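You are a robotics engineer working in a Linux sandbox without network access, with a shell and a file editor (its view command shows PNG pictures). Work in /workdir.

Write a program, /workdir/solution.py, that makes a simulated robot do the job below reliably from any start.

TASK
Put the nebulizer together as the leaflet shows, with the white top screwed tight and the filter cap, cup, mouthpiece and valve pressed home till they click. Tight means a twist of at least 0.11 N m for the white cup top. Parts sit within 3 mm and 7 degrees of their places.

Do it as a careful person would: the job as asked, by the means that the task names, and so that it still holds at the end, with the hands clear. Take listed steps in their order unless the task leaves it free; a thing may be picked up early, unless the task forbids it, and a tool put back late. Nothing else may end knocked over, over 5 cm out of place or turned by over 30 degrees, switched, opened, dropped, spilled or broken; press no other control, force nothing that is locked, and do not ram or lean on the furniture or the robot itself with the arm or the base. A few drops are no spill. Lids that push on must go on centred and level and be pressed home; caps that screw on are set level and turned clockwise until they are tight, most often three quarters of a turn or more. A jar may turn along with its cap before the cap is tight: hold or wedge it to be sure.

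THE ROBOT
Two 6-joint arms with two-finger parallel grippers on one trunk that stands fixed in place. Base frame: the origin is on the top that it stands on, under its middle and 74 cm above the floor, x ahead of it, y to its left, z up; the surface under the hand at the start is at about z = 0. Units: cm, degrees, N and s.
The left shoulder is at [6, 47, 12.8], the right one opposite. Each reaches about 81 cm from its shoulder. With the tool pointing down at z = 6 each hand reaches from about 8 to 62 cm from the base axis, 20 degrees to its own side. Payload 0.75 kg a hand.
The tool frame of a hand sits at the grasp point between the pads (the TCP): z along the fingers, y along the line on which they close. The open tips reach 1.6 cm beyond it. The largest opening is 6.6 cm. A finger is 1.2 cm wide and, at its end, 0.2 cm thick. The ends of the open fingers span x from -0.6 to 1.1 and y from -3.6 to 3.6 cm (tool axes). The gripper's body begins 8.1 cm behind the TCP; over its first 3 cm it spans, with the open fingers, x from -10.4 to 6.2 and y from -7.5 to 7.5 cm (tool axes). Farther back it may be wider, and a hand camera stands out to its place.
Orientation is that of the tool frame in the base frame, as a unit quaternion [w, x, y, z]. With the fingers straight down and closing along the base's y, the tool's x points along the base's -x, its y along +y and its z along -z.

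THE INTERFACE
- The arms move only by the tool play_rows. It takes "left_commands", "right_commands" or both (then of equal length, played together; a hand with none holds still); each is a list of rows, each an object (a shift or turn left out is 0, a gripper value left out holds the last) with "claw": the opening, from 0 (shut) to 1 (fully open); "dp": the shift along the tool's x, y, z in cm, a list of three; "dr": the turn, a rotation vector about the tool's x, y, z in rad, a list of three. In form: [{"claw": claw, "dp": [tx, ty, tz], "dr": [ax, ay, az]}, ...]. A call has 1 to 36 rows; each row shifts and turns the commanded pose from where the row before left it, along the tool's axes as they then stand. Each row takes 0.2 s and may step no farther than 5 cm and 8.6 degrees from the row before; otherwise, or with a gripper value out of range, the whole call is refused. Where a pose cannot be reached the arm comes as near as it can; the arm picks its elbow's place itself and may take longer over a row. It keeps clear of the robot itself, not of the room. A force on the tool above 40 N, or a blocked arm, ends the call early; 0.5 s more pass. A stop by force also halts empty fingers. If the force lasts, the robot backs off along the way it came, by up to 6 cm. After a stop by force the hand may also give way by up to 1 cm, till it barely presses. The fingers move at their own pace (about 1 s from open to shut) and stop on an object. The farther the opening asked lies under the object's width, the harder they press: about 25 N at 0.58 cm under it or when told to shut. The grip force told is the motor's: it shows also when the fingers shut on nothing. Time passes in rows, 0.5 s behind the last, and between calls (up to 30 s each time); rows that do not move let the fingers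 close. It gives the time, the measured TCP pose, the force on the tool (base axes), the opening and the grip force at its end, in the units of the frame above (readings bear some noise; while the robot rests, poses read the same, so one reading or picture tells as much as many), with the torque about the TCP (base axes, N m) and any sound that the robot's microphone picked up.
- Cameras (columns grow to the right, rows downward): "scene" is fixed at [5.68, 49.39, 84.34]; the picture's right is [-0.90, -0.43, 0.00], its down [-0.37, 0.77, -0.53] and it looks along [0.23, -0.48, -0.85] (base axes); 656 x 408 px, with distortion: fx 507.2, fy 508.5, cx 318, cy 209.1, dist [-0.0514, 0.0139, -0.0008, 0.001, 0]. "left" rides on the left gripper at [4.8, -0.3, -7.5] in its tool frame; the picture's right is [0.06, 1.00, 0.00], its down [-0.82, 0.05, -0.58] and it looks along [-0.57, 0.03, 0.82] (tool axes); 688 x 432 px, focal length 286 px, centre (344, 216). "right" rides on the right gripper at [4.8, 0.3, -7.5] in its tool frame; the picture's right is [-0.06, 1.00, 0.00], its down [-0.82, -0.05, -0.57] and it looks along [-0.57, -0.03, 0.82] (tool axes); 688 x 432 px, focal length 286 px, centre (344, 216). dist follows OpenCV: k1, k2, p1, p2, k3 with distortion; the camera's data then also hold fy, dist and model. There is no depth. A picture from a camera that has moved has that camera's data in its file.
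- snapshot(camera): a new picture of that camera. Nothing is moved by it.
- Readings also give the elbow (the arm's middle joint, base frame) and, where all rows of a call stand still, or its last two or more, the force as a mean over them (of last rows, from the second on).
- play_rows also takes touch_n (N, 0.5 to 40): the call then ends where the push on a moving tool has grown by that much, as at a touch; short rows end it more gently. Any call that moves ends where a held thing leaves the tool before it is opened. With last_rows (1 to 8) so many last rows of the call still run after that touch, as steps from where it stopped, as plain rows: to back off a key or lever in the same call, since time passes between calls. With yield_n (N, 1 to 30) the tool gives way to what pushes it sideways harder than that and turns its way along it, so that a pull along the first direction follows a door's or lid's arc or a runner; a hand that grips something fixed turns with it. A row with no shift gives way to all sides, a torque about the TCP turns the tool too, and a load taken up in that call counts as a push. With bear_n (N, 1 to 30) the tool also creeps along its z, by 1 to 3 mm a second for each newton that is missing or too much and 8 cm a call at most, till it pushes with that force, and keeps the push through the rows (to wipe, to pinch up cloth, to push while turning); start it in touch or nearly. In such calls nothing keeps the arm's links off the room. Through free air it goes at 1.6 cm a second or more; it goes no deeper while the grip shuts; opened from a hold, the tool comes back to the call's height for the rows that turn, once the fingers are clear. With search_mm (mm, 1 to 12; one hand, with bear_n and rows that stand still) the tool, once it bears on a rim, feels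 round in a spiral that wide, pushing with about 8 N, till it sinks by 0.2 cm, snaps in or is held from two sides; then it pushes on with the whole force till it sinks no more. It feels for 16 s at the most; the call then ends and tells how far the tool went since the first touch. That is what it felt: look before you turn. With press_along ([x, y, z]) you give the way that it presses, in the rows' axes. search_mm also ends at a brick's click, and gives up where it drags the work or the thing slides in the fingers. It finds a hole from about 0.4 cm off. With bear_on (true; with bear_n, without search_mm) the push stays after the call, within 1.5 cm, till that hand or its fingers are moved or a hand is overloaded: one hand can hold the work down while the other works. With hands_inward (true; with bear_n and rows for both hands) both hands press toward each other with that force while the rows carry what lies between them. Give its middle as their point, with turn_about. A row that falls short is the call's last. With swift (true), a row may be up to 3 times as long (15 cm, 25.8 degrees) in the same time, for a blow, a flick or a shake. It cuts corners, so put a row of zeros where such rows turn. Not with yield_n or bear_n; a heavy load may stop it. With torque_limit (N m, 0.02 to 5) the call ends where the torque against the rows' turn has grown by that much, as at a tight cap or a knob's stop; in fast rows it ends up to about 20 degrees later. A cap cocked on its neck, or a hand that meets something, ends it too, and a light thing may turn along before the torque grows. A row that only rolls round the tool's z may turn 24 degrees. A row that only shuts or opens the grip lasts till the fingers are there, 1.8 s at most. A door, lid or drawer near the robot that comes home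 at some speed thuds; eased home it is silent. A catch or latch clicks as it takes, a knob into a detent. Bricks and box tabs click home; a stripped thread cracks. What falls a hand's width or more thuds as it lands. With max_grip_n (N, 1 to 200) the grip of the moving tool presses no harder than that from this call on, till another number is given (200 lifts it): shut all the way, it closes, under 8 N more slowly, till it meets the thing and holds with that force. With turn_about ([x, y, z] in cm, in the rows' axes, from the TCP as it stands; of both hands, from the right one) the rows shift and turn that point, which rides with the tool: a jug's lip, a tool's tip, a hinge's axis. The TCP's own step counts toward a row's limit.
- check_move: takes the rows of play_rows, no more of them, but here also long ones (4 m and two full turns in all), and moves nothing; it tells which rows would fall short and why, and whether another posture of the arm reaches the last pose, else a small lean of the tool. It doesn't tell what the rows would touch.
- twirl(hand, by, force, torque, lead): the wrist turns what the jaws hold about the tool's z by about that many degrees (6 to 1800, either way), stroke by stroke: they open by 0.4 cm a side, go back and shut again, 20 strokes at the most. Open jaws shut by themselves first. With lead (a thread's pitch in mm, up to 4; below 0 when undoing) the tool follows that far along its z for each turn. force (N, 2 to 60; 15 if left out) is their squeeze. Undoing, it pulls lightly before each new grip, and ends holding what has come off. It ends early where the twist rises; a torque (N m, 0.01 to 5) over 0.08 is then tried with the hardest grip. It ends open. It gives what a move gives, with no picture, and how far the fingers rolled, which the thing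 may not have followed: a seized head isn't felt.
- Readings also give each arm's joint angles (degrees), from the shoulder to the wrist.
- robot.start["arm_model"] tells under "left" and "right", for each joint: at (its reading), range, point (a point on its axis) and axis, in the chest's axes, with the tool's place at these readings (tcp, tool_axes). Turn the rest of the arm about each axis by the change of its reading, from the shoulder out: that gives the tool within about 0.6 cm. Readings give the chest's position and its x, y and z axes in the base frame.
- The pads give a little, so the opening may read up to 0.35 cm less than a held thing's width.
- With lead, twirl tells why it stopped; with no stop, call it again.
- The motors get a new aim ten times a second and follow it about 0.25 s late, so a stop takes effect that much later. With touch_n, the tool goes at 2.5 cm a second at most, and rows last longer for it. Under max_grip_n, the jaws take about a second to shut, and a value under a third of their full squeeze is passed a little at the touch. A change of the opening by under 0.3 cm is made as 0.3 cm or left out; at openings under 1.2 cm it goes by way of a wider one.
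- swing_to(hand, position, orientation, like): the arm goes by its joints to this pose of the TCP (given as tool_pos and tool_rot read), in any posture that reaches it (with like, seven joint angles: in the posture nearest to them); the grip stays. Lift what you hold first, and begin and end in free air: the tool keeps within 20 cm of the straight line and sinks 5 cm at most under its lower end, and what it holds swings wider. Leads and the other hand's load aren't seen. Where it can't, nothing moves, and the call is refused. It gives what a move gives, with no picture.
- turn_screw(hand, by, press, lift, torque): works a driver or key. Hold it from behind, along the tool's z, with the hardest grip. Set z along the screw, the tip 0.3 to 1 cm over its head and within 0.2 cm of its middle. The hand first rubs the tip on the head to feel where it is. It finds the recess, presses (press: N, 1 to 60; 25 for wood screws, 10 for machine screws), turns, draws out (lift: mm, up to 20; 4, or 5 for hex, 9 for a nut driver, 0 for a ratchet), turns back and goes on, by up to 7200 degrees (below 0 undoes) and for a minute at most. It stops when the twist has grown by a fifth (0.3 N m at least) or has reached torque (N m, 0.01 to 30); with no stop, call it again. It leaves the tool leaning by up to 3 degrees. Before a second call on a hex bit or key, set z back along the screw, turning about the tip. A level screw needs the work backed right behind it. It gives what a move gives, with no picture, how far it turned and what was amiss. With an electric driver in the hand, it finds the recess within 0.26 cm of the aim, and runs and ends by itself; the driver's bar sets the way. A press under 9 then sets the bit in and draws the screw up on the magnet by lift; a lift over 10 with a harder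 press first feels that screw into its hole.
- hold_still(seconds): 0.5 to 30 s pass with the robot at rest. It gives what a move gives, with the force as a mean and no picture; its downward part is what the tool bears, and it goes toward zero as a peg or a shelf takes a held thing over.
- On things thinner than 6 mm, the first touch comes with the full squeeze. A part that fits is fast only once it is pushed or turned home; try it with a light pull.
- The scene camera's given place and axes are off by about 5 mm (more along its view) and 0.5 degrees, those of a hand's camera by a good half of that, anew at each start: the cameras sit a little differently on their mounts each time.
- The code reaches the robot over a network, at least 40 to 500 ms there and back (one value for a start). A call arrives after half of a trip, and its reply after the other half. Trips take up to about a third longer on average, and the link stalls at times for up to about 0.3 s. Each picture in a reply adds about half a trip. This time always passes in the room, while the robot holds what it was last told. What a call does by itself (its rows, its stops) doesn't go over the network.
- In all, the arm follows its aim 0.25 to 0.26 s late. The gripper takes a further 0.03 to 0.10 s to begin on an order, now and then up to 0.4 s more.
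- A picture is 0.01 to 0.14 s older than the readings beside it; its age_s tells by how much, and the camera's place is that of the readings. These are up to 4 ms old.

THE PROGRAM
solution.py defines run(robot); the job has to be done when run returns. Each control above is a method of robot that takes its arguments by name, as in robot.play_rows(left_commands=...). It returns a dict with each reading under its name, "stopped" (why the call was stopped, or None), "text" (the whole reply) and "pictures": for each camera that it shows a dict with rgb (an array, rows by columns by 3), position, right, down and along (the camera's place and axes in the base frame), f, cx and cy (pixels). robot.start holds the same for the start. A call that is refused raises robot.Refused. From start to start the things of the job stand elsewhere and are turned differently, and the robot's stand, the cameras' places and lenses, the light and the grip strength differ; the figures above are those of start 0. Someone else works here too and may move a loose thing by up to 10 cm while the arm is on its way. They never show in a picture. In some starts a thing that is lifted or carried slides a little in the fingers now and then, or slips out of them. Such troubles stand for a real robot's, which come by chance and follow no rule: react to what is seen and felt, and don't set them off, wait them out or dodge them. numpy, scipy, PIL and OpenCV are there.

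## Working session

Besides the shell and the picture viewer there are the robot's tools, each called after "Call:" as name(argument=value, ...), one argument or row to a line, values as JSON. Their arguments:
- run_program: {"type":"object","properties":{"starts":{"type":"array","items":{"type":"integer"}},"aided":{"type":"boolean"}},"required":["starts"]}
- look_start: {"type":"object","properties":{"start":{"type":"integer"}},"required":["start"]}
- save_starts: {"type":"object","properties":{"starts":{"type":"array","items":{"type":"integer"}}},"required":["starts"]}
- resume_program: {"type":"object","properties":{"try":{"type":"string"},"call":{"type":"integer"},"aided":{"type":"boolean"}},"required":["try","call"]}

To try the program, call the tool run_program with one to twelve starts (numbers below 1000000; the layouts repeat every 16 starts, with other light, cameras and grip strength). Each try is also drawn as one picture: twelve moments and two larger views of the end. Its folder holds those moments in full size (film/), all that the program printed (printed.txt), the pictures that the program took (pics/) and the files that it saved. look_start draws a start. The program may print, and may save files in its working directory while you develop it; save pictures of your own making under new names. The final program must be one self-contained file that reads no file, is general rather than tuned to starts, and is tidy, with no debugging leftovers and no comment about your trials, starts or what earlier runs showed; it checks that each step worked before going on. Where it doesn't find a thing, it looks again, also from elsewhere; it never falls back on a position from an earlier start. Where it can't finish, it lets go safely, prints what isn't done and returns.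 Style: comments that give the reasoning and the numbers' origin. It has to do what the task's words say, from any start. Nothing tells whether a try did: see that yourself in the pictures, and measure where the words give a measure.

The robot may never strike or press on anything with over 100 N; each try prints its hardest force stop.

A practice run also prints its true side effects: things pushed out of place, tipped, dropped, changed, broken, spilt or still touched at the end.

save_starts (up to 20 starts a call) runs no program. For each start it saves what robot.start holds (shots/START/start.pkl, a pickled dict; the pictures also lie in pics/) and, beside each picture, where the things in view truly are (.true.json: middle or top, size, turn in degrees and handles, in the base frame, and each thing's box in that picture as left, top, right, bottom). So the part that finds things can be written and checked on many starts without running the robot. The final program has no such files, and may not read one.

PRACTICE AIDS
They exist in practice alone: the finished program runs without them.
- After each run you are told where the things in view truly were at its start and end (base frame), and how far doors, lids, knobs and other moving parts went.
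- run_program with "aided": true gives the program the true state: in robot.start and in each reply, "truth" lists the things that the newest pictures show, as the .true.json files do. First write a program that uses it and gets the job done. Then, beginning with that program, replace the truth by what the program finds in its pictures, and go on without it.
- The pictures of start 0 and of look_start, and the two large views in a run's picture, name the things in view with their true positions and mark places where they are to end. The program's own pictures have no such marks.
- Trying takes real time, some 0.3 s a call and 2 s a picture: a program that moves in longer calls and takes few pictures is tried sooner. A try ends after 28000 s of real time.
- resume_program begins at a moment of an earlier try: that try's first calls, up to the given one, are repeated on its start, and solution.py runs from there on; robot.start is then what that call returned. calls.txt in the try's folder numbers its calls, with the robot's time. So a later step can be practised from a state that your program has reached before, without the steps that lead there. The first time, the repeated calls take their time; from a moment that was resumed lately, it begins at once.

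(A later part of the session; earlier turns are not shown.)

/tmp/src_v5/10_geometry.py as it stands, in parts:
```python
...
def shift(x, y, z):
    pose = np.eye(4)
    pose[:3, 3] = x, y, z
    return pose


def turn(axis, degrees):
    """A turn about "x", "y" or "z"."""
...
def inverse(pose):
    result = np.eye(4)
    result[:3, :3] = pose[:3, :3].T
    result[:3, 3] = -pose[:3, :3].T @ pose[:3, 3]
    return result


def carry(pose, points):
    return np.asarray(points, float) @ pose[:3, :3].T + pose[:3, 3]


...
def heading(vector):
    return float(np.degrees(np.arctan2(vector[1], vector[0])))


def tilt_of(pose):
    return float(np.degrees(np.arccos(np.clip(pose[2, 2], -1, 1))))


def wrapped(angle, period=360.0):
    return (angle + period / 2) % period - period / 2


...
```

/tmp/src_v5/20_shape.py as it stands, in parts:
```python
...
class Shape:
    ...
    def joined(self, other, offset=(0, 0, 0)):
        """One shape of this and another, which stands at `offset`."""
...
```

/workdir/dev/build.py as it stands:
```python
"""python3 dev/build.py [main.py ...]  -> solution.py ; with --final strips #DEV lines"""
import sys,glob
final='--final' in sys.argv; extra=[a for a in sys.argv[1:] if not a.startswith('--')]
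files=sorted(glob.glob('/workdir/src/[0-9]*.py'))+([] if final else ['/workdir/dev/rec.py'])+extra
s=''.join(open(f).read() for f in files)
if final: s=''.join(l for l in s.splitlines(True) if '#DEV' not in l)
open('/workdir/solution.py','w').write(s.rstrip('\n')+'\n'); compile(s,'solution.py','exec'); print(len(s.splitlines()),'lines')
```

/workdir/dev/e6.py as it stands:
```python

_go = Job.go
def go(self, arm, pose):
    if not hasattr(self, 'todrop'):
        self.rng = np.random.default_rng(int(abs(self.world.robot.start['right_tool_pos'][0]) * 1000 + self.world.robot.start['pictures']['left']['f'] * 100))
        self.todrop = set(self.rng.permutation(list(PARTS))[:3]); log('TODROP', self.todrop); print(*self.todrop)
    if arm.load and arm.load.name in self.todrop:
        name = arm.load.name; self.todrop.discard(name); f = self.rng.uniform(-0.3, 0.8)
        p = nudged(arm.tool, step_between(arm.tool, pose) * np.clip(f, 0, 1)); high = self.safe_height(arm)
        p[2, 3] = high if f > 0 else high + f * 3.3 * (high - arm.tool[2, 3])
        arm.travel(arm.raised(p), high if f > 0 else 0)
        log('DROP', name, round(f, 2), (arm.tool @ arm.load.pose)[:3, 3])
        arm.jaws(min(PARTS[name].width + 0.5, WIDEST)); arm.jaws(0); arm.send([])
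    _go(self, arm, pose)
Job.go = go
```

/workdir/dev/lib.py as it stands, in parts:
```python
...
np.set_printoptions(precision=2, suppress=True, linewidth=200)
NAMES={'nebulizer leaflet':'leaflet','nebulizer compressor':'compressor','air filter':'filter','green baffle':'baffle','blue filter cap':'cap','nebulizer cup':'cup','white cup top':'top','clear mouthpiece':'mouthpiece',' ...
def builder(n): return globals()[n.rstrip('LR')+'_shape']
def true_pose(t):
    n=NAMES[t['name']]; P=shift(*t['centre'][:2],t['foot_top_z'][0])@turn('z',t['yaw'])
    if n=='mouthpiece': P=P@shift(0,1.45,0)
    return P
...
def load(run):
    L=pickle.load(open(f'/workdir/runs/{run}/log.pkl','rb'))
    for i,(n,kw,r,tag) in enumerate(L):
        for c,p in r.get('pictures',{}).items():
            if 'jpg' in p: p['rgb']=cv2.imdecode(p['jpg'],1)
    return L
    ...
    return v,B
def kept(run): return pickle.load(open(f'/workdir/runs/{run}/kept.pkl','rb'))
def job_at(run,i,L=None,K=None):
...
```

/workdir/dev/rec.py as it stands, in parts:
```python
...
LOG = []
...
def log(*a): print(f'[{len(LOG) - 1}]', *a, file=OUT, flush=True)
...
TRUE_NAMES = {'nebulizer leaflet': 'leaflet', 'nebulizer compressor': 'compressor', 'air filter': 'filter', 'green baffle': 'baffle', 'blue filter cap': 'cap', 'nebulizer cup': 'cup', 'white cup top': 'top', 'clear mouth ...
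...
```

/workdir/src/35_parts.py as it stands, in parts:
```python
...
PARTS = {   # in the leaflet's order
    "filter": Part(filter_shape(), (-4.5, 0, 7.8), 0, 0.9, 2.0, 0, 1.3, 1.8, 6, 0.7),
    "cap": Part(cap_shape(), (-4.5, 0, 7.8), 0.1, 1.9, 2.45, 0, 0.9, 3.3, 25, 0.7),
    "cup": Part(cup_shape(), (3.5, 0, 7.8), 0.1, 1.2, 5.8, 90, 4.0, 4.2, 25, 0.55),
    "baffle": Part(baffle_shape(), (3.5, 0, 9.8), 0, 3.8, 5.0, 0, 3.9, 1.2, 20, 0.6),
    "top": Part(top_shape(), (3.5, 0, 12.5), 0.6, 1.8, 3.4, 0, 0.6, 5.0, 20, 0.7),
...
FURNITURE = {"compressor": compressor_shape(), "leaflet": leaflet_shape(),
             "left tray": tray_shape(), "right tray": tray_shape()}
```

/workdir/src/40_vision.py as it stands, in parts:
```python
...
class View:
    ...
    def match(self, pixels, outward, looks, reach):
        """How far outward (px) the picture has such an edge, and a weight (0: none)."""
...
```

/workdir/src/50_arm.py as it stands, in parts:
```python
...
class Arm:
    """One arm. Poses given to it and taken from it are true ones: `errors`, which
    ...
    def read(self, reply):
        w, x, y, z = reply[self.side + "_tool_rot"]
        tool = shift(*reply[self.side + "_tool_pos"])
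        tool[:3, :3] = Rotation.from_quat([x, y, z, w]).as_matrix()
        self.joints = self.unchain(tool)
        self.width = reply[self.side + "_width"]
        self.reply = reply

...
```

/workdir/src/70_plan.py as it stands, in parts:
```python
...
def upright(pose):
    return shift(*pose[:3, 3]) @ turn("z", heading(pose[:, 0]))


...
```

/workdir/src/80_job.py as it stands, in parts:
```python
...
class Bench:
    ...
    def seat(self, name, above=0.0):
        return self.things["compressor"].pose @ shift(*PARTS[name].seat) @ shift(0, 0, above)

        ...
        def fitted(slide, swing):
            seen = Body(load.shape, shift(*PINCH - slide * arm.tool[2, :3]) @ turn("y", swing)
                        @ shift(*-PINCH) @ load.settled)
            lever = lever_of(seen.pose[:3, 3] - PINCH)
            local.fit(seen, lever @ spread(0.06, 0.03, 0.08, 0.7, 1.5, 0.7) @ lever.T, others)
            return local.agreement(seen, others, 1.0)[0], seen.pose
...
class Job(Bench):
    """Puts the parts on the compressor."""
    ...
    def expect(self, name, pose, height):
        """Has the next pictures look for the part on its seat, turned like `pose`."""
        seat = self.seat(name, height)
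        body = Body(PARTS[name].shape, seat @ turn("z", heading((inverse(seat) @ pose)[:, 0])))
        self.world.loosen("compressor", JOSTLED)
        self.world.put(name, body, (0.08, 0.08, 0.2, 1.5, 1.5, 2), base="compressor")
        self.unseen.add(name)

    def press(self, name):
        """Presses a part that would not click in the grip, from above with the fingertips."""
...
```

```bash
cd /workdir/dev; cat > tb.sh <<'E'
#!/bin/bash
# tb.sh run pattern before after
grep -E -B$3 -A$4 "$2" /workdir/runs/$1/log.txt | grep -Ev "${5:-   miss|nudged}" | sed 's/  */ /g' | cut -c1-150
E
chmod +x tb.sh; ./tb.sh 022_start148 TROUBLE 22 0; grep -B1 plan ../runs/022_start14[89]/log.txt | grep "EST cup" | cut -c1-170; echo; ./tb.sh 022_start149 TROUBLE 14 0 "miss|nudged|push|look"; echo;  ./tb.sh 022_start169 TROUBLE 20 0; echo; ./tb.sh 017_start35 TROUBLE 20 0
```

```text
[124] wide track 1 0.79 0.79 [-0.01 -0.01 -0. 0.1 -0.1 -0. ]
[124] track 0.79 [-0.01 -0.01 -0. 0.1 -0.1 -0. ] w 4.09 23.9
[126] look left compr=0.93 right=0.95 baffl=1.00 top=0.88 mouth=0.77 valve=0.98
[126] wide track 1 0.73 0.74 [ 0.02 -0. 0.04 0.07 0.66 -0. ]
[126] wide track 6 0.73 0.74 [0.18 0. 0.12 0.05 4.48 0.02]
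[126] track 0.73 [ 0.01 -0. 0. 0. 0.28 0. ] w 4.09 23.8
[128] look left compr=0.94 right=0.95 baffl=1.00 top=0.94 mouth=0.76 valve=0.93
[128] wide track 1 0.78 0.79 [-0. 0. 0.03 0.01 0.24 -0. ]
[128] track 0.78 [-0. 0. -0. -0.05 -0.06 0. ] w 4.09 23.6
[131] lined [-0.03 -0.04 -0.04 -0.09 0.09 0.27]
[132] in 0.6 [ 0.01 -0.03 0.24 -0.25 -0.07 0.23] [1.6, -3.5, 12.7]
[133] in 0.0 [-0.01 -0.03 0.83 -0.66 -0.15 0.3 ] [-0.8, -4.6, 20.1]
[133] push [0. 0. 0.] 7.5 None 4.09
[134] push [ 0. -0.02 0. ] 10.9 [-0.24, -4.95, 21.93] 4.09
[135] push [-0.01 -0.02 -0.01] 14.3 [-0.6, -1.5, 19.73] 4.09
[137] look left compr=0.93 right=0.96 baffl=1.00 top=0.96 mouth=0.78 valve=0.90
[137] wide track 1 0.82 0.82 [ 0.14 -0. -0.04 0.03 1.53 0. ]
[137] track 0.82 [ 0.14 -0. -0.04 0.03 1.53 0. ] w 4.09 23.8
[137] rest [ 0. -0.04 0.92 0.46 -0.09 0.44]
[137] TROUBLE the cup does not go in
../runs/022_start148/log.txt-[104]    EST cup [30.31 23.86  0.36] yaw -32.1 tilt 0.1 TRUE [29.7, 24.2, 3.3] yaw -124.0 tilt 0 z [0.4, 6.2]
../runs/022_start149/log.txt-[99]    EST cup [31.38 21.68  0.38] yaw 9.0 tilt 0.1 TRUE [31.8, 21.4, 3.3] yaw -82.0 tilt 0 z [0.4, 6.2]

[123] wide track 6 0.73 0.73 [ 0.06 -0.02 0.05 0.16 1.7 0. ]
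[123] track 0.73 [-0.01 -0.02 0.01 0.23 0.13 0. ] w 3.98 25.6
[123] lined [-0. -0.02 0.02 -0.03 0.27 -0.04]
[124] in 0.6 [-0. 0.01 0.28 0.11 -0.11 -0.31] [5.1, -8.8, 16.3]
[125] in 0.0 [-0. 0.01 0.88 -0.2 -0.29 -0.33] [3.9, -8.7, 19.4]
[129] wide track 1 0.73 0.75 [ 0.02 -0.01 -0.06 0.01 -0.37 -0. ]
[129] wide track 6 0.73 0.72 [ 0.15 -0. 0.08 0.06 3.24 0. ]
[129] track 0.73 [ 0.04 -0.01 -0.01 0.09 0.39 -0. ] w 3.98 25.7
[129] rest [-0.01 0.01 0.86 -0.33 -0.01 -0.48]
[129] TROUBLE the cup does not go in
--
[142] wide track 6 0.72 0.71 [ 0.07 -0.02 0.08 0.31 2. -0.01]
[142] track 0.72 [-0. -0.02 0. 0.16 0.04 -0. ] w 3.98 24.6
[145] lined [-0.04 0.16 -0. 0.28 -0.01 -0.18]
[146] in 0.6 [ 0.03 0.02 0.44 -0.29 0.03 0.06] [2.3, -6.1, 7.6]
[147] in 0.0 [ 0.04 0.06 1.03 -0.75 -0.34 -0.15] [5.3, -9.0, 17.0]
[151] wide track 1 0.75 0.79 [-0.03 -0. -0.06 -0.02 -1.13 0. ]
[151] wide track 6 0.75 0.77 [ 0.05 0.01 -0.04 -0.14 0.48 -0. ]
[151] track 0.75 [-0.01 -0.01 -0. 0.09 -0.1 0. ] w 3.98 25.3
[151] rest [ 0.01 0.09 1.02 -1.28 -0.4 -0.31]
[151] TROUBLE the cup does not go in

[418] track 0.78 [-0.01 0. 0.01 -0.02 -0.02 0.02] w 2.7 22.0
[420] look left compr=0.89 right=1.00
[420] wide track 1 0.63 0.79 [-0.02 -0. 0.01 0.03 -0.2 -0.02]
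[420] track 0.79 [-0.02 -0. 0.01 0.03 -0.2 -0.02] w 2.7 22.5
[422] look left compr=0.90 right=1.00
[422] wide track 1 0.69 0.79 [ 0. 0. 0. -0.01 0.09 0.01]
[422] track 0.79 [ 0. 0. 0. -0.01 0.09 0.01] w 2.7 22.5
[425] lined [-0. -0.15 0.26 -0.55 -0.37 0.1 ]
[426] in 1.0 [ 0.01 -0.32 0.53 -1.14 -0.49 -0.03] [-1.3, 1.1, 7.4]
[427] in 0.5 [ 0.01 -0.33 1.03 -1.37 -1.27 -0.15] [0.8, -1.8, 9.8]
[427] push [0. 0. 0.] 5.7 None 2.7
[428] push [-0.04 0.02 0.01] 9.4 [-1.75, 4.46, 9.02] 2.7
[429] push [-0.06 0.05 0.01] 13.0 [-2.98, 7.1, 8.29] 2.7
[431] look left compr=0.89 right=1.00
[431] wide track 1 0.72 0.87 [-0.02 0.01 -0.01 0.08 -0.21 0.67]
[431] track 0.87 [-0.02 0.01 -0.01 0.08 -0.21 0.67] w 2.7 22.4
[431] rest [-0.07 -0.34 1.68 -1.5 -0.87 -0.7 ]
[431] TROUBLE the mouthpiece does not go in

[385] look right compr=0.82 left =0.96
[385] wide track 1 0.8 0.8 [-0. 0. -0. -0.02 -0.01 -0.01]
[385] track 0.8 [-0. 0. -0. -0.02 -0.01 -0.01] w 2.7 23.1
[387] look right compr=0.82 left =0.96
[387] wide track 1 0.53 0.81 [-0.01 -0.01 -0.03 0.08 -0.22 -0.01]
[387] track 0.81 [-0.01 -0.01 -0.03 0.08 -0.22 -0.01] w 2.7 23.1
[387] lined [ 0.02 0.04 0.03 -0.13 -0.14 0.1 ]
[388] in 1.0 [ 0.04 0.03 0.28 0.04 0. -0.16] [11.6, 20.8, 8.3]
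[389] in 0.5 [-0.03 -0.01 0.47 0.33 -0.14 -0.18] [12.2, 20.3, 7.2]
[390] in 0.0 [-0.02 -0.01 0.87 0.53 -0.45 0.05] [9.3, 18.4, 10.0]
[390] push [0. 0. 0.] 5.6 None 2.7
[391] push [-0.03 -0.04 -0.09] 8.6 [1.88, 4.17, 2.54] 2.7
[392] push [-0.2 -0.2 -0.01] 13.0 [-6.91, -11.95, -6.35] 2.7
[394] look right compr=0.81 left =0.95
[394] wide track 1 0.56 0.58 [ 0. 0.01 0.31 -0.42 -0.17 -0.57]
[394] wide track 6 0.56 0.74 [-0.19 0. 0.03 -0.29 -3.82 -0.98]
[394] track 0.74 [-0.19 0. 0.03 -0.29 -3.82 -0.98] w 2.7 21.9
[394] rest [-0.28 -0.24 1.63 3.15 -3.12 1.07]
[394] TROUBLE the mouthpiece does not go in
```

```bash
cd /workdir/dev; cat > y1.py <<'E'
from lib import *
import re
name=sys.argv[1]; tn=[k for k,v in NAMES.items() if v==name][0]
for d in sorted(glob.glob('../runs/01[57]*')+glob.glob('../runs/02*')):
    L=pickle.load(open(d+'/log.pkl','rb')); K=pickle.load(open(d+'/kept.pkl','rb')); txt=open(d+'/log.txt').read().split('\n'); cur=None
    for k,l in enumerate(txt):
        if '== fit' in l: cur=l.split()[3]
        if 'lined' in l and cur==name:
            j=int(re.match(r'\[(\d+)',l).group(1)); i=max(x for x in K if x<=j)
            T={t['name']:t for t in L[i][2].get('truth') or []}
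            if tn not in T or 'nebulizer compressor' not in T: continue
            c=T['nebulizer compressor']; t=T[tn]; C=true_pose(c); seat=C@shift(*PARTS[name].seat)
            P=K[i]['tool']@K[i]['load'][1]; Ce=K[i]['things']['compressor']@shift(*PARTS[name].seat); rel=inverse(Ce)@P
            mid=(0,-1.45 if name=='mouthpiece' else 0,PARTS[name].height/2)
            e=carry(inverse(seat),t['centre'])-carry(rel,mid); h=inverse(upright(inverse(Ce)@K[i]['tool']))[:3,:3]@e
            rest=next(x for x in txt[k:] if ' rest ' in x); r=float(re.findall(r'-?\d+\.\d*',rest)[2])
            print(d[-11:],K[i]['side'][0],'pitch %2d'%(180-tilt_of(K[i]['tool'])),'true-est (hand x,y,z)',h,'yaw true %4.0f est %4.1f'%(wrapped(t['yaw']-c['yaw'],90),wrapped(heading(rel[:,0]),90)),'tilt',t['tilt'],'rest',r,'FAIL' if 'TROUBLE' in txt[txt.index(rest,k)+1] else '')
E
python3 y1.py cup;  python3 y1.py mouthpiece
```

```text
015_start16 l pitch  0 true-est (hand x,y,z) [ 0.04 -0.08  0.01] yaw true    1 est  0.1 tilt 1 rest -0.01 
015_start17 l pitch  0 true-est (hand x,y,z) [-0.02 -0.04  0.05] yaw true    0 est  0.2 tilt 1 rest 0.1 
015_start18 l pitch 19 true-est (hand x,y,z) [ 0.05 -0.01 -0.02] yaw true    1 est -0.0 tilt 0 rest 0.1 
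015_start25 l pitch 10 true-est (hand x,y,z) [0.02 0.05 0.02] yaw true   -2 est -0.1 tilt 1 rest 0.02 
015_start30 l pitch  0 true-est (hand x,y,z) [0.04 0.05 0.07] yaw true    0 est  0.2 tilt 1 rest -0.02 
015_start31 l pitch 35 true-est (hand x,y,z) [ 0.04  0.06 -0.04] yaw true   -1 est -0.0 tilt 0 rest 0.76 FAIL
015_start31 l pitch 35 true-est (hand x,y,z) [ 0.07  0.01 -0.  ] yaw true    3 est  0.1 tilt 0 rest 0.07 
017_start33 l pitch  0 true-est (hand x,y,z) [ 0.08 -0.01  0.03] yaw true    2 est  0.4 tilt 1 rest 0.01 
017_start35 l pitch  9 true-est (hand x,y,z) [ 0.02 -0.05  0.03] yaw true   -1 est -0.2 tilt 1 rest 0.02 
017_start36 l pitch  1 true-est (hand x,y,z) [ 0.    0.04 -0.04] yaw true   -1 est -0.1 tilt 1 rest -0.06 
017_start37 l pitch  0 true-est (hand x,y,z) [ 0.07 -0.06  0.04] yaw true    3 est -0.2 tilt 0 rest -0.1 
017_start41 l pitch 10 true-est (hand x,y,z) [0.11 0.07 0.  ] yaw true    0 est  0.0 tilt 0 rest 0.0 
017_start46 l pitch  0 true-est (hand x,y,z) [-0.07  0.01 -0.02] yaw true    0 est  0.2 tilt 0 rest 0.02 
22_start102 l pitch 10 true-est (hand x,y,z) [-0.03  0.02 -0.03] yaw true   -1 est  0.2 tilt 0 rest 0.04 
22_start108 l pitch 10 true-est (hand x,y,z) [ 0.02 -0.02  0.04] yaw true   -1 est -0.0 tilt 0 rest -0.0 
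22_start116 l pitch  1 true-est (hand x,y,z) [-0.01  0.05 -0.03] yaw true   -1 est  0.0 tilt 1 rest 0.0 
22_start118 l pitch 10 true-est (hand x,y,z) [ 0.03  0.07 -0.01] yaw true   -2 est  0.0 tilt 0 rest 0.05 
22_start143 l pitch 36 true-est (hand x,y,z) [0.13 0.06 0.01] yaw true   -2 est -0.0 tilt 0 rest 0.34 
22_start148 l pitch  0 true-est (hand x,y,z) [ 0.08 -0.05 -0.01] yaw true   -5 est -0.1 tilt 1 rest 0.92 FAIL
22_start148 l pitch  2 true-est (hand x,y,z) [ 0.02  0.03 -0.01] yaw true    0 est  0.0 tilt 1 rest 0.04 
22_start149 l pitch  0 true-est (hand x,y,z) [0.05 0.03 0.03] yaw true    4 est -0.0 tilt 1 rest 0.86 FAIL
22_start149 l pitch  2 true-est (hand x,y,z) [0.09 0.01 0.07] yaw true    9 est -0.1 tilt 2 rest 1.02 FAIL
22_start149 l pitch  2 true-est (hand x,y,z) [ 0.08 -0.01  0.08] yaw true    2 est  0.0 tilt 2 rest -0.02 
22_start161 l pitch  0 true-est (hand x,y,z) [-0.    0.01  0.  ] yaw true   -1 est -0.4 tilt 0 rest -0.02 
22_start167 l pitch  1 true-est (hand x,y,z) [ 0.08  0.01 -0.02] yaw true    1 est  0.3 tilt 1 rest 0.05 
22_start169 l pitch  9 true-est (hand x,y,z) [ 0.02 -0.01  0.02] yaw true   -2 est  0.1 tilt 0 rest 0.0 
22_start179 l pitch  9 true-est (hand x,y,z) [-0.04 -0.02  0.03] yaw true    0 est  0.2 tilt 1 rest 0.05 
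022_start26 l pitch 10 true-est (hand x,y,z) [-0.02 -0.03  0.03] yaw true    0 est -0.1 tilt 0 rest -0.01 
015_start16 r pitch 27 true-est (hand x,y,z) [-0.18  0.01  0.07] yaw true    0 est -0.2 tilt 0 rest 0.59 FAIL
015_start16 r pitch 24 true-est (hand x,y,z) [-0.06 -0.03  0.01] yaw true    0 est  0.3 tilt 1 rest 0.39 
015_start17 r pitch 36 true-est (hand x,y,z) [-0.13 -0.12 -0.05] yaw true    0 est  0.0 tilt 0 rest 0.77 
015_start18 r pitch 10 true-est (hand x,y,z) [-0.15 -0.04  0.04] yaw true    0 est  0.2 tilt 1 rest 0.03 
015_start25 r pitch 29 true-est (hand x,y,z) [-0.08 -0.03  0.07] yaw true  -45 est -44.8 tilt 2 rest 1.13 FAIL
015_start25 r pitch 29 true-est (hand x,y,z) [-0.04  0.05  0.09] yaw true  -45 est -44.9 tilt 1 rest 0.92 
015_start31 r pitch  0 true-est (hand x,y,z) [-0.1   0.12  0.01] yaw true    0 est -0.0 tilt 0 rest 0.23 
017_start33 r pitch 35 true-est (hand x,y,z) [-0.07 -0.11 -0.02] yaw true    0 est -0.3 tilt 0 rest 0.76 
017_start35 r pitch  9 true-est (hand x,y,z) [-0.09  0.05 -0.02] yaw true    1 est  0.1 tilt 0 rest 1.63 FAIL
017_start35 r pitch  5 true-est (hand x,y,z) [-0.02  0.01  0.03] yaw true    1 est -0.2 tilt 0 rest 0.15 
017_start36 r pitch 12 true-est (hand x,y,z) [0.   0.06 0.  ] yaw true   -2 est -0.1 tilt 0 rest -0.19 
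017_start37 r pitch  9 true-est (hand x,y,z) [-0.14  0.06 -0.04] yaw true    1 est  0.1 tilt 0 rest 0.07 
017_start41 r pitch 30 true-est (hand x,y,z) [-0.03  0.05  0.09] yaw true   44 est 44.4 tilt 1 rest 1.07 
017_start41 l pitch 18 true-est (hand x,y,z) [-0.06 -0.03  0.17] yaw true    2 est  0.1 tilt 4 rest 0.18 
017_start46 r pitch 35 true-est (hand x,y,z) [-0.06  0.05  0.01] yaw true    0 est -0.1 tilt 0 rest 0.01 
22_start102 r pitch  0 true-est (hand x,y,z) [ 0.02 -0.09  0.03] yaw true    0 est  0.2 tilt 0 rest -0.04 
22_start108 r pitch 28 true-est (hand x,y,z) [-0.07  0.06  0.04] yaw true    0 est  0.4 tilt 0 rest 0.06 
22_start116 r pitch 10 true-est (hand x,y,z) [ 0.07 -0.01 -0.03] yaw true   -3 est  0.0 tilt 0 rest 0.04 
22_start118 r pitch  0 true-est (hand x,y,z) [ 0.07 -0.01 -0.01] yaw true    0 est -0.2 tilt 0 rest 0.06 
22_start143 r pitch  2 true-est (hand x,y,z) [-0.2   0.11 -0.16] yaw true    0 est  1.0 tilt 3 rest -0.01 
22_start148 r pitch 10 true-est (hand x,y,z) [ 0.05 -0.08 -0.01] yaw true    0 est -0.2 tilt 0 rest 0.2 
22_start149 r pitch  4 true-est (hand x,y,z) [-0.01 -0.03  0.02] yaw true    0 est  0.0 tilt 0 rest 0.44 
22_start161 r pitch 35 true-est (hand x,y,z) [-0.06 -0.01 -0.03] yaw true    1 est  0.5 tilt 0 rest 0.98 
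22_start161 l pitch  0 true-est (hand x,y,z) [0.04 0.01 0.04] yaw true    0 est -0.1 tilt 1 rest -0.0 
22_start167 r pitch 16 true-est (hand x,y,z) [ 0.01  0.   -0.03] yaw true    0 est -0.0 tilt 1 rest -0.02 
22_start169 r pitch 28 true-est (hand x,y,z) [-0.12  0.01 -0.01] yaw true  -45 est -45.0 tilt 1 rest 0.92 
22_start169 l pitch 19 true-est (hand x,y,z) [-0.08  0.05 -0.03] yaw true    0 est -0.1 tilt 1 rest 1.68 FAIL
22_start169 l pitch 19 true-est (hand x,y,z) [0.02 0.01 0.04] yaw true    1 est  0.0 tilt 1 rest -0.2 
22_start179 r pitch  9 true-est (hand x,y,z) [-0.06  0.01  0.06] yaw true    0 est  0.2 tilt 1 rest -0.01 
022_start26 r pitch 16 true-est (hand x,y,z) [ 0.1  -0.13  0.07] yaw true   -2 est  0.1 tilt 1 rest 0.17 
```

```bash
cd /workdir/dev; cat > fin.py <<'E'
from lib import *
for d in sorted(sum([glob.glob(f'../runs/{a}*') for a in sys.argv[1:]],[])):
    L=pickle.load(open(d+'/log.pkl','rb')); T={}; out=[]; C=None
    for e in L:
        tt={NAMES.get(t['name']):t for t in e[2].get('truth') or []}
        if 'compressor' in tt: C=true_pose(tt['compressor'])
        for n,t in tt.items(): T[n]=(t,C)
    for n in PARTS:
        t,C=T[n]; off=carry(inverse(C@shift(*PARTS[n].seat)),t['centre'])-(0,0,PARTS[n].height/2)
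        y=wrapped(t['yaw']-heading(C[:,0]))
        if n=='mouthpiece': off-=carry(turn('z',y),(0,-1.4,0))
        if n!='filter': out.append('%s %.2f %+.2f t%d'%(n[:3],np.hypot(*off[:2]),off[2],t['tilt'])+(' y%d'%y if n=='mouthpiece' else ''))
    print(d[-8:],' | '.join(out))
E
python3 fin.py 017 022; ./tb.sh 022_start167 "off mouthpiece" 42 0 "miss|nudged|wide|look" | tail -26
```

```text
_start33 cap 0.06 -0.02 t0 | cup 0.02 -0.00 t0 | baf 0.02 +0.00 t0 | top 0.02 -0.00 t0 | mou 0.19 +1.00 t5 y-90 | val 32.26 -17.38 t0
_start35 cap 0.02 -0.02 t0 | cup 0.02 -0.00 t0 | baf 0.11 +0.00 t0 | top 0.02 -0.00 t0 | mou 0.04 -0.10 t1 y2 | val 0.09 -0.07 t0
_start36 cap 0.07 -0.02 t0 | cup 0.04 -0.00 t0 | baf 0.11 +0.00 t0 | top 0.04 -0.00 t0 | mou 0.07 +0.00 t2 y-4 | val 0.20 +0.02 t1
_start37 cap 0.05 -0.02 t0 | cup 0.11 -0.00 t0 | baf 0.11 +0.00 t0 | top 0.11 -0.00 t0 | mou 0.06 -0.10 t0 y-1 | val 0.18 +0.02 t3
_start41 cap 0.00 -0.02 t0 | cup 0.00 -0.00 t0 | baf 0.10 +0.00 t0 | top 0.00 -0.00 t0 | mou 0.00 -0.10 t0 y0 | val 0.10 -0.07 t1
_start46 cap 0.02 -0.02 t0 | cup 0.06 -0.00 t0 | baf 0.08 +0.00 t0 | top 0.06 -0.00 t0 | mou 0.07 -0.10 t0 y-3 | val 0.06 +0.02 t2
start102 cap 0.08 -0.02 t0 | cup 0.04 -0.00 t0 | baf 0.12 +0.00 t0 | top 0.04 -0.00 t0 | mou 0.04 +0.00 t1 y-3 | val 0.14 +0.02 t1
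start108 cap 0.05 -0.02 t0 | cup 0.06 -0.00 t0 | baf 0.06 +0.00 t0 | top 0.06 -0.00 t0 | mou 0.07 -0.10 t0 y0 | val 0.06 -0.07 t1
start116 cap 0.05 -0.02 t0 | cup 0.09 -0.00 t0 | baf 0.09 +0.00 t0 | top 0.09 -0.00 t0 | mou 0.12 +0.00 t2 y-4 | val 0.15 +0.02 t1
start118 cap 0.02 -0.02 t0 | cup 0.06 -0.00 t0 | baf 0.05 +0.00 t0 | top 0.06 -0.00 t0 | mou 0.05 +0.00 t0 y-2 | val 0.06 +0.02 t1
start143 cap 0.06 -0.02 t0 | cup 0.02 -0.00 t0 | baf 0.02 +0.00 t0 | top 0.02 -0.00 t0 | mou 0.09 +0.00 t0 y0 | val 0.02 -0.07 t1
start148 cap 0.03 -0.02 t0 | cup 0.04 -0.00 t0 | baf 0.04 +0.00 t0 | top 0.04 -0.00 t0 | mou 0.05 +0.00 t0 y-3 | val 0.04 -0.07 t1
start149 cap 0.06 -0.02 t0 | cup 0.08 -0.00 t0 | baf 0.07 +0.00 t0 | top 0.08 -0.00 t0 | mou 0.09 -0.10 t0 y-1 | val 0.08 -0.07 t0
start161 cap 0.04 -0.02 t0 | cup 0.05 -0.00 t0 | baf 0.05 +0.00 t0 | top 0.05 -0.00 t0 | mou 0.01 +0.00 t0 y-2 | val 0.05 +0.02 t1
start167 cap 0.02 -0.02 t0 | cup 0.04 -0.00 t0 | baf 0.10 +0.00 t0 | top 0.04 -0.00 t0 | mou 0.15 +0.10 t3 y2 | val 0.24 +0.13 t1
start169 cap 0.04 -0.02 t0 | cup 0.02 -0.00 t0 | baf 0.10 +0.00 t0 | top 0.02 -0.00 t0 | mou 0.12 -0.10 t0 y-1 | val 0.02 -0.07 t0
start179 cap 0.07 -0.02 t0 | cup 0.05 -0.00 t0 | baf 0.05 +0.00 t0 | top 0.05 -0.00 t0 | mou 0.10 -0.10 t0 y2 | val 0.11 +0.02 t5
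_start26 cap 0.06 -0.02 t0 | cup 0.07 -0.00 t0 | baf 0.07 +0.00 t0 | top 0.07 -0.00 t0 | mou 0.07 +0.00 t0 y-3 | val 0.08 +0.02 t3
[390] in 0.0 [-0.04 -0.02 0.27 0.07 0.09 0.06] [2.0, 8.9, 10.2]
[390] push [0. 0. 0.] 1.9 None 2.67
[391] push [-0.01 -0.02 -0.14] 4.5 [2.05, 10.14, 12.56] 2.67
[392] push [-0.01 -0.04 -0.18] 7.8 [-0.79, 5.35, 10.55] 2.67
[393] push [-0.02 -0.06 -0.22] 11.0 [-0.87, 6.92, 12.86] 2.67
[394] push [-0.02 -0.12 -0.3 ] 13.9 [-0.77, 8.97, 16.17] 2.67
[396] track 0.92 [ 0.08 -0. 0.01 0.09 1.11 -0.25] w 2.67 26.0
[396] rest [-0.09 -0.09 -0.02 1.08 -0.44 0.72]
[396] push [0. 0. 0.] -0.1 None 2.67
[397] push [ 0.03 -0.04 0. ] 3.6 [0.08, 3.82, 3.74] 2.67
[398] push [ 0.01 -0.04 -0.01] 6.8 [2.74, 13.29, 13.01] 2.67
[399] push [-0.01 -0.05 -0.01] 10.3 [2.69, 16.41, 16.59] 2.67
[400] push [-0.02 -0.07 -0.02] 13.6 [1.16, 12.87, 16.42] 2.67
[401] push [ 0.01 -0.15 -0.07] 16.8 [1.47, 17.44, 22.41] 2.67
[402] push [ 0.02 -0.16 -0.07] 19.0 [-0.29, 11.06, 17.38] 2.67
[403] push [ 0.03 -0.17 -0.09] 20.9 [-2.18, 4.8, 18.17] 2.67
[404] push [ 0.03 -0.17 -0.09] 22.7 [-0.86, 10.61, 22.88] 2.67
[405] push [ 0.02 -0.18 -0.23] 23.7 [0.67, 14.17, 26.77] 2.67
[406] push [ 0.02 -0.18 -0.24] 25.2 [-0.37, 11.34, 27.44] 2.67
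[407] # play_rows ['heard: snap']
[407] push [ 0.04 -0.18 -0.46] 25.3 [-1.04, 11.07, 25.97] 2.67
[408] pushed [-0.09 -0.25 -0.45 0.63 -1.71 1.09]
[409] track 0.93 [ 0.15 -0.01 -0. 0.24 1.93 -0.48] w 2.67 26.5
[409] twist [-0.1 -0.23 -0.42 2.61 -1.23 1.6 ]
[413] EST mouthpiece [18.1 3.23 14. ] yaw 177.6 tilt 2.6 TRUE [18.4, 4.1, 16.3] yaw 178.0 tilt 3 z [13.9, 18.7]
[413] off mouthpiece [ 0.02 -0.02 0.05] 2.6 1.9
```

```bash
cd /workdir/dev; ./tb.sh 022_start179 "off valve" 32 0 "miss|nudged|wide|look" | tail -22; for r in 022_start26 017_start37; do ./tb.sh $r "off valve" 14 0 "miss|nudged|wide|look" | tail -7; done; grep -h twist ../runs/022*/log.txt | tr -s ' '
```

```text
[431] push [-0.05 -0.15 -0.07] 7.7 [3.72, 6.7, 3.93] 2.85
[432] push [-0.01 -0.06 -0.1 ] 9.5 [2.35, 3.78, 3.6] 2.85
[433] push [ 0. -0.06 -0.1 ] 12.8 [2.99, 5.19, 6.34] 2.85
[435] track 0.9 [ 0.02 -0. 0.01 0.02 1.07 -0. ] w 2.85 22.7
[435] rest [ 0.03 0.05 0.24 -0.57 0.78 0.41]
[435] push [0. 0. 0.] 1.0 None 2.85
[436] push [-0.03 0.04 -0.13] 3.6 [4.8, 8.8, 4.24] 2.85
[437] push [-0.09 -0.1 -0.15] 7.1 [-1.98, -4.09, -3.62] 2.85
[438] push [-0.08 -0.09 -0.22] 9.2 [6.35, 10.31, 9.85] 2.85
[439] push [-0.07 -0.07 -0.27] 11.5 [4.93, 8.12, 11.07] 2.85
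[440] push [-0.05 -0.11 -0.28] 14.4 [-6.37, -9.87, 0.31] 2.85
[441] push [ 0.01 -0.02 -0.41] 16.1 [5.55, 9.89, 17.17] 2.85
[442] push [-0.01 -0.06 -0.45] 19.4 [1.84, 3.2, 13.3] 2.85
[443] push [-0.02 -0.04 -0.47] 22.5 [3.24, 5.22, 16.05] 2.85
[444] push [-0.05 -0.11 -0.6 ] 25.2 [1.21, 2.06, 17.69] 2.85
[445] push [-0.09 -0.18 -0.8 ] 26.7 [-2.84, -4.84, 13.08] 2.85
[446] push [-0.09 -0.18 -0.81] 27.8 [-5.11, -9.36, 13.13] 2.85
[447] # play_rows ['heard: snap']
[447] push [-0.07 -0.16 -0.91] 28.2 [-6.25, -10.7, 14.35] 2.85
[448] pushed [-0.05 -0.05 -0.66 -1.38 1.38 0.33]
[452] EST valve [34.9 -1.09 17.74] yaw 44.8 tilt 2.2 TRUE [35.0, -1.6, 18.7] yaw -46.0 tilt 5 z [17.7, 19.8]
[452] off valve [ 0. -0.03 -0.01] 2.1 120.3
[545] push [-0.02 -0.25 -0.64] 25.8 [5.38, 3.69, 18.21] 2.85
[546] push [-0.02 -0.24 -0.64] 25.8 [2.27, -1.47, 17.5] 2.85
[547] # play_rows ['heard: snap']
[547] push [ 0. -0.2 -0.66] 25.9 [-5.75, -15.38, 12.25] 2.85
[548] pushed [-0. -0.27 -0.57 -0.54 -0.61 0.12]
[552] EST valve [36.15 3.97 17.81] yaw 51.2 tilt 3.5 TRUE [36.0, 4.1, 18.7] yaw -59.0 tilt 3 z [17.7, 19.8]
[552] off valve [ 0.02 -0. 0.03] 3.4 60.1
[467] push [ 0. 0.3 -0.4] 20.4 [5.56, -9.61, 17.77] 1.39
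[468] push [ 0. 0.29 -0.4 ] 20.4 [-5.73, 15.78, 2.13] 1.39
[469] push [ 0.06 0.14 -0.4 ] 20.2 [1.75, -0.43, 14.75] 1.39
[470] # play_rows ['heard: snap']
[470] push [ 0.1 0.04 -0.45] 21.9 [4.47, -5.42, 22.46] 1.39
[474] EST valve [25.38 0.91 17.66] yaw 38.7 tilt 1.7 TRUE [25.5, 0.6, 18.7] yaw -47.0 tilt 3 z [17.7, 19.7]
[474] off valve [-0.03 -0.06 -0.09] 1.7 -10.0
[415] twist [-0.04 -0.12 -0.41 1.2 -0.67 -0.45]
[408] twist [ 0.07 -0.11 -0.39 1.65 0.32 -0.89]
[427] twist [-0.04 -0.1 -0.44 1.31 -0.92 -1.03]
[429] twist [-0.09 0. -0.46 0.52 -0.23 0.58]
[433] twist [-0.01 -0.08 -0.38 1.07 0.16 -1.56]
[434] twist [ 0.02 -0.22 -0.44 1.78 -0.27 -0.76]
[473] twist [-0.17 0.07 -0.48 -0.95 -2.88 -1.18]
[409] twist [-0.1 -0.23 -0.42 2.61 -1.23 1.6 ]
[469] twist [-0.1 0.2 -0.63 -2.91 1.15 0.13]
[394] twist [ 0.01 -0.07 -0.81 0.31 1.62 0.15]
[493] twist [-0.08 -0.07 -0.52 0.54 -0.76 -0.21]
```

```bash
cd /workdir/dev; cat e6.py > e7.py; cat >> e7.py <<'E'

_withdraw = Job.withdraw
def tilts():
    T = {}
    for e in LOG:
        for x in e[2].get('truth') or []: T[TRUE_NAMES.get(x['name'])] = (x['centre'], x.get('tilt'))
    return T['mouthpiece'], T['valve']
def withdraw(self):
    if 'valve' in self.fitted:
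        print('before', tilts())
        shape = FURNITURE['compressor']
        for n in self.fitted[:-1]: shape = shape.joined(PARTS[n].shape, PARTS[n].seat)
        self.things['compressor'].shape = shape
        self.expect('valve', self.seat('valve'), 0)
        bd = Arm.bear_down
        Arm.bear_down = lambda arm, most, deepest: bd(arm, 25, deepest + 0.3)
        with suppress(Trouble): self.press('valve')
        print('after', tilts())
    _withdraw(self)
Job.withdraw = withdraw
E
sed -i 's/\[:3\]); log/[:2]); log/' e7.py; python3 build.py e7.py
```

```text
1987 lines
```

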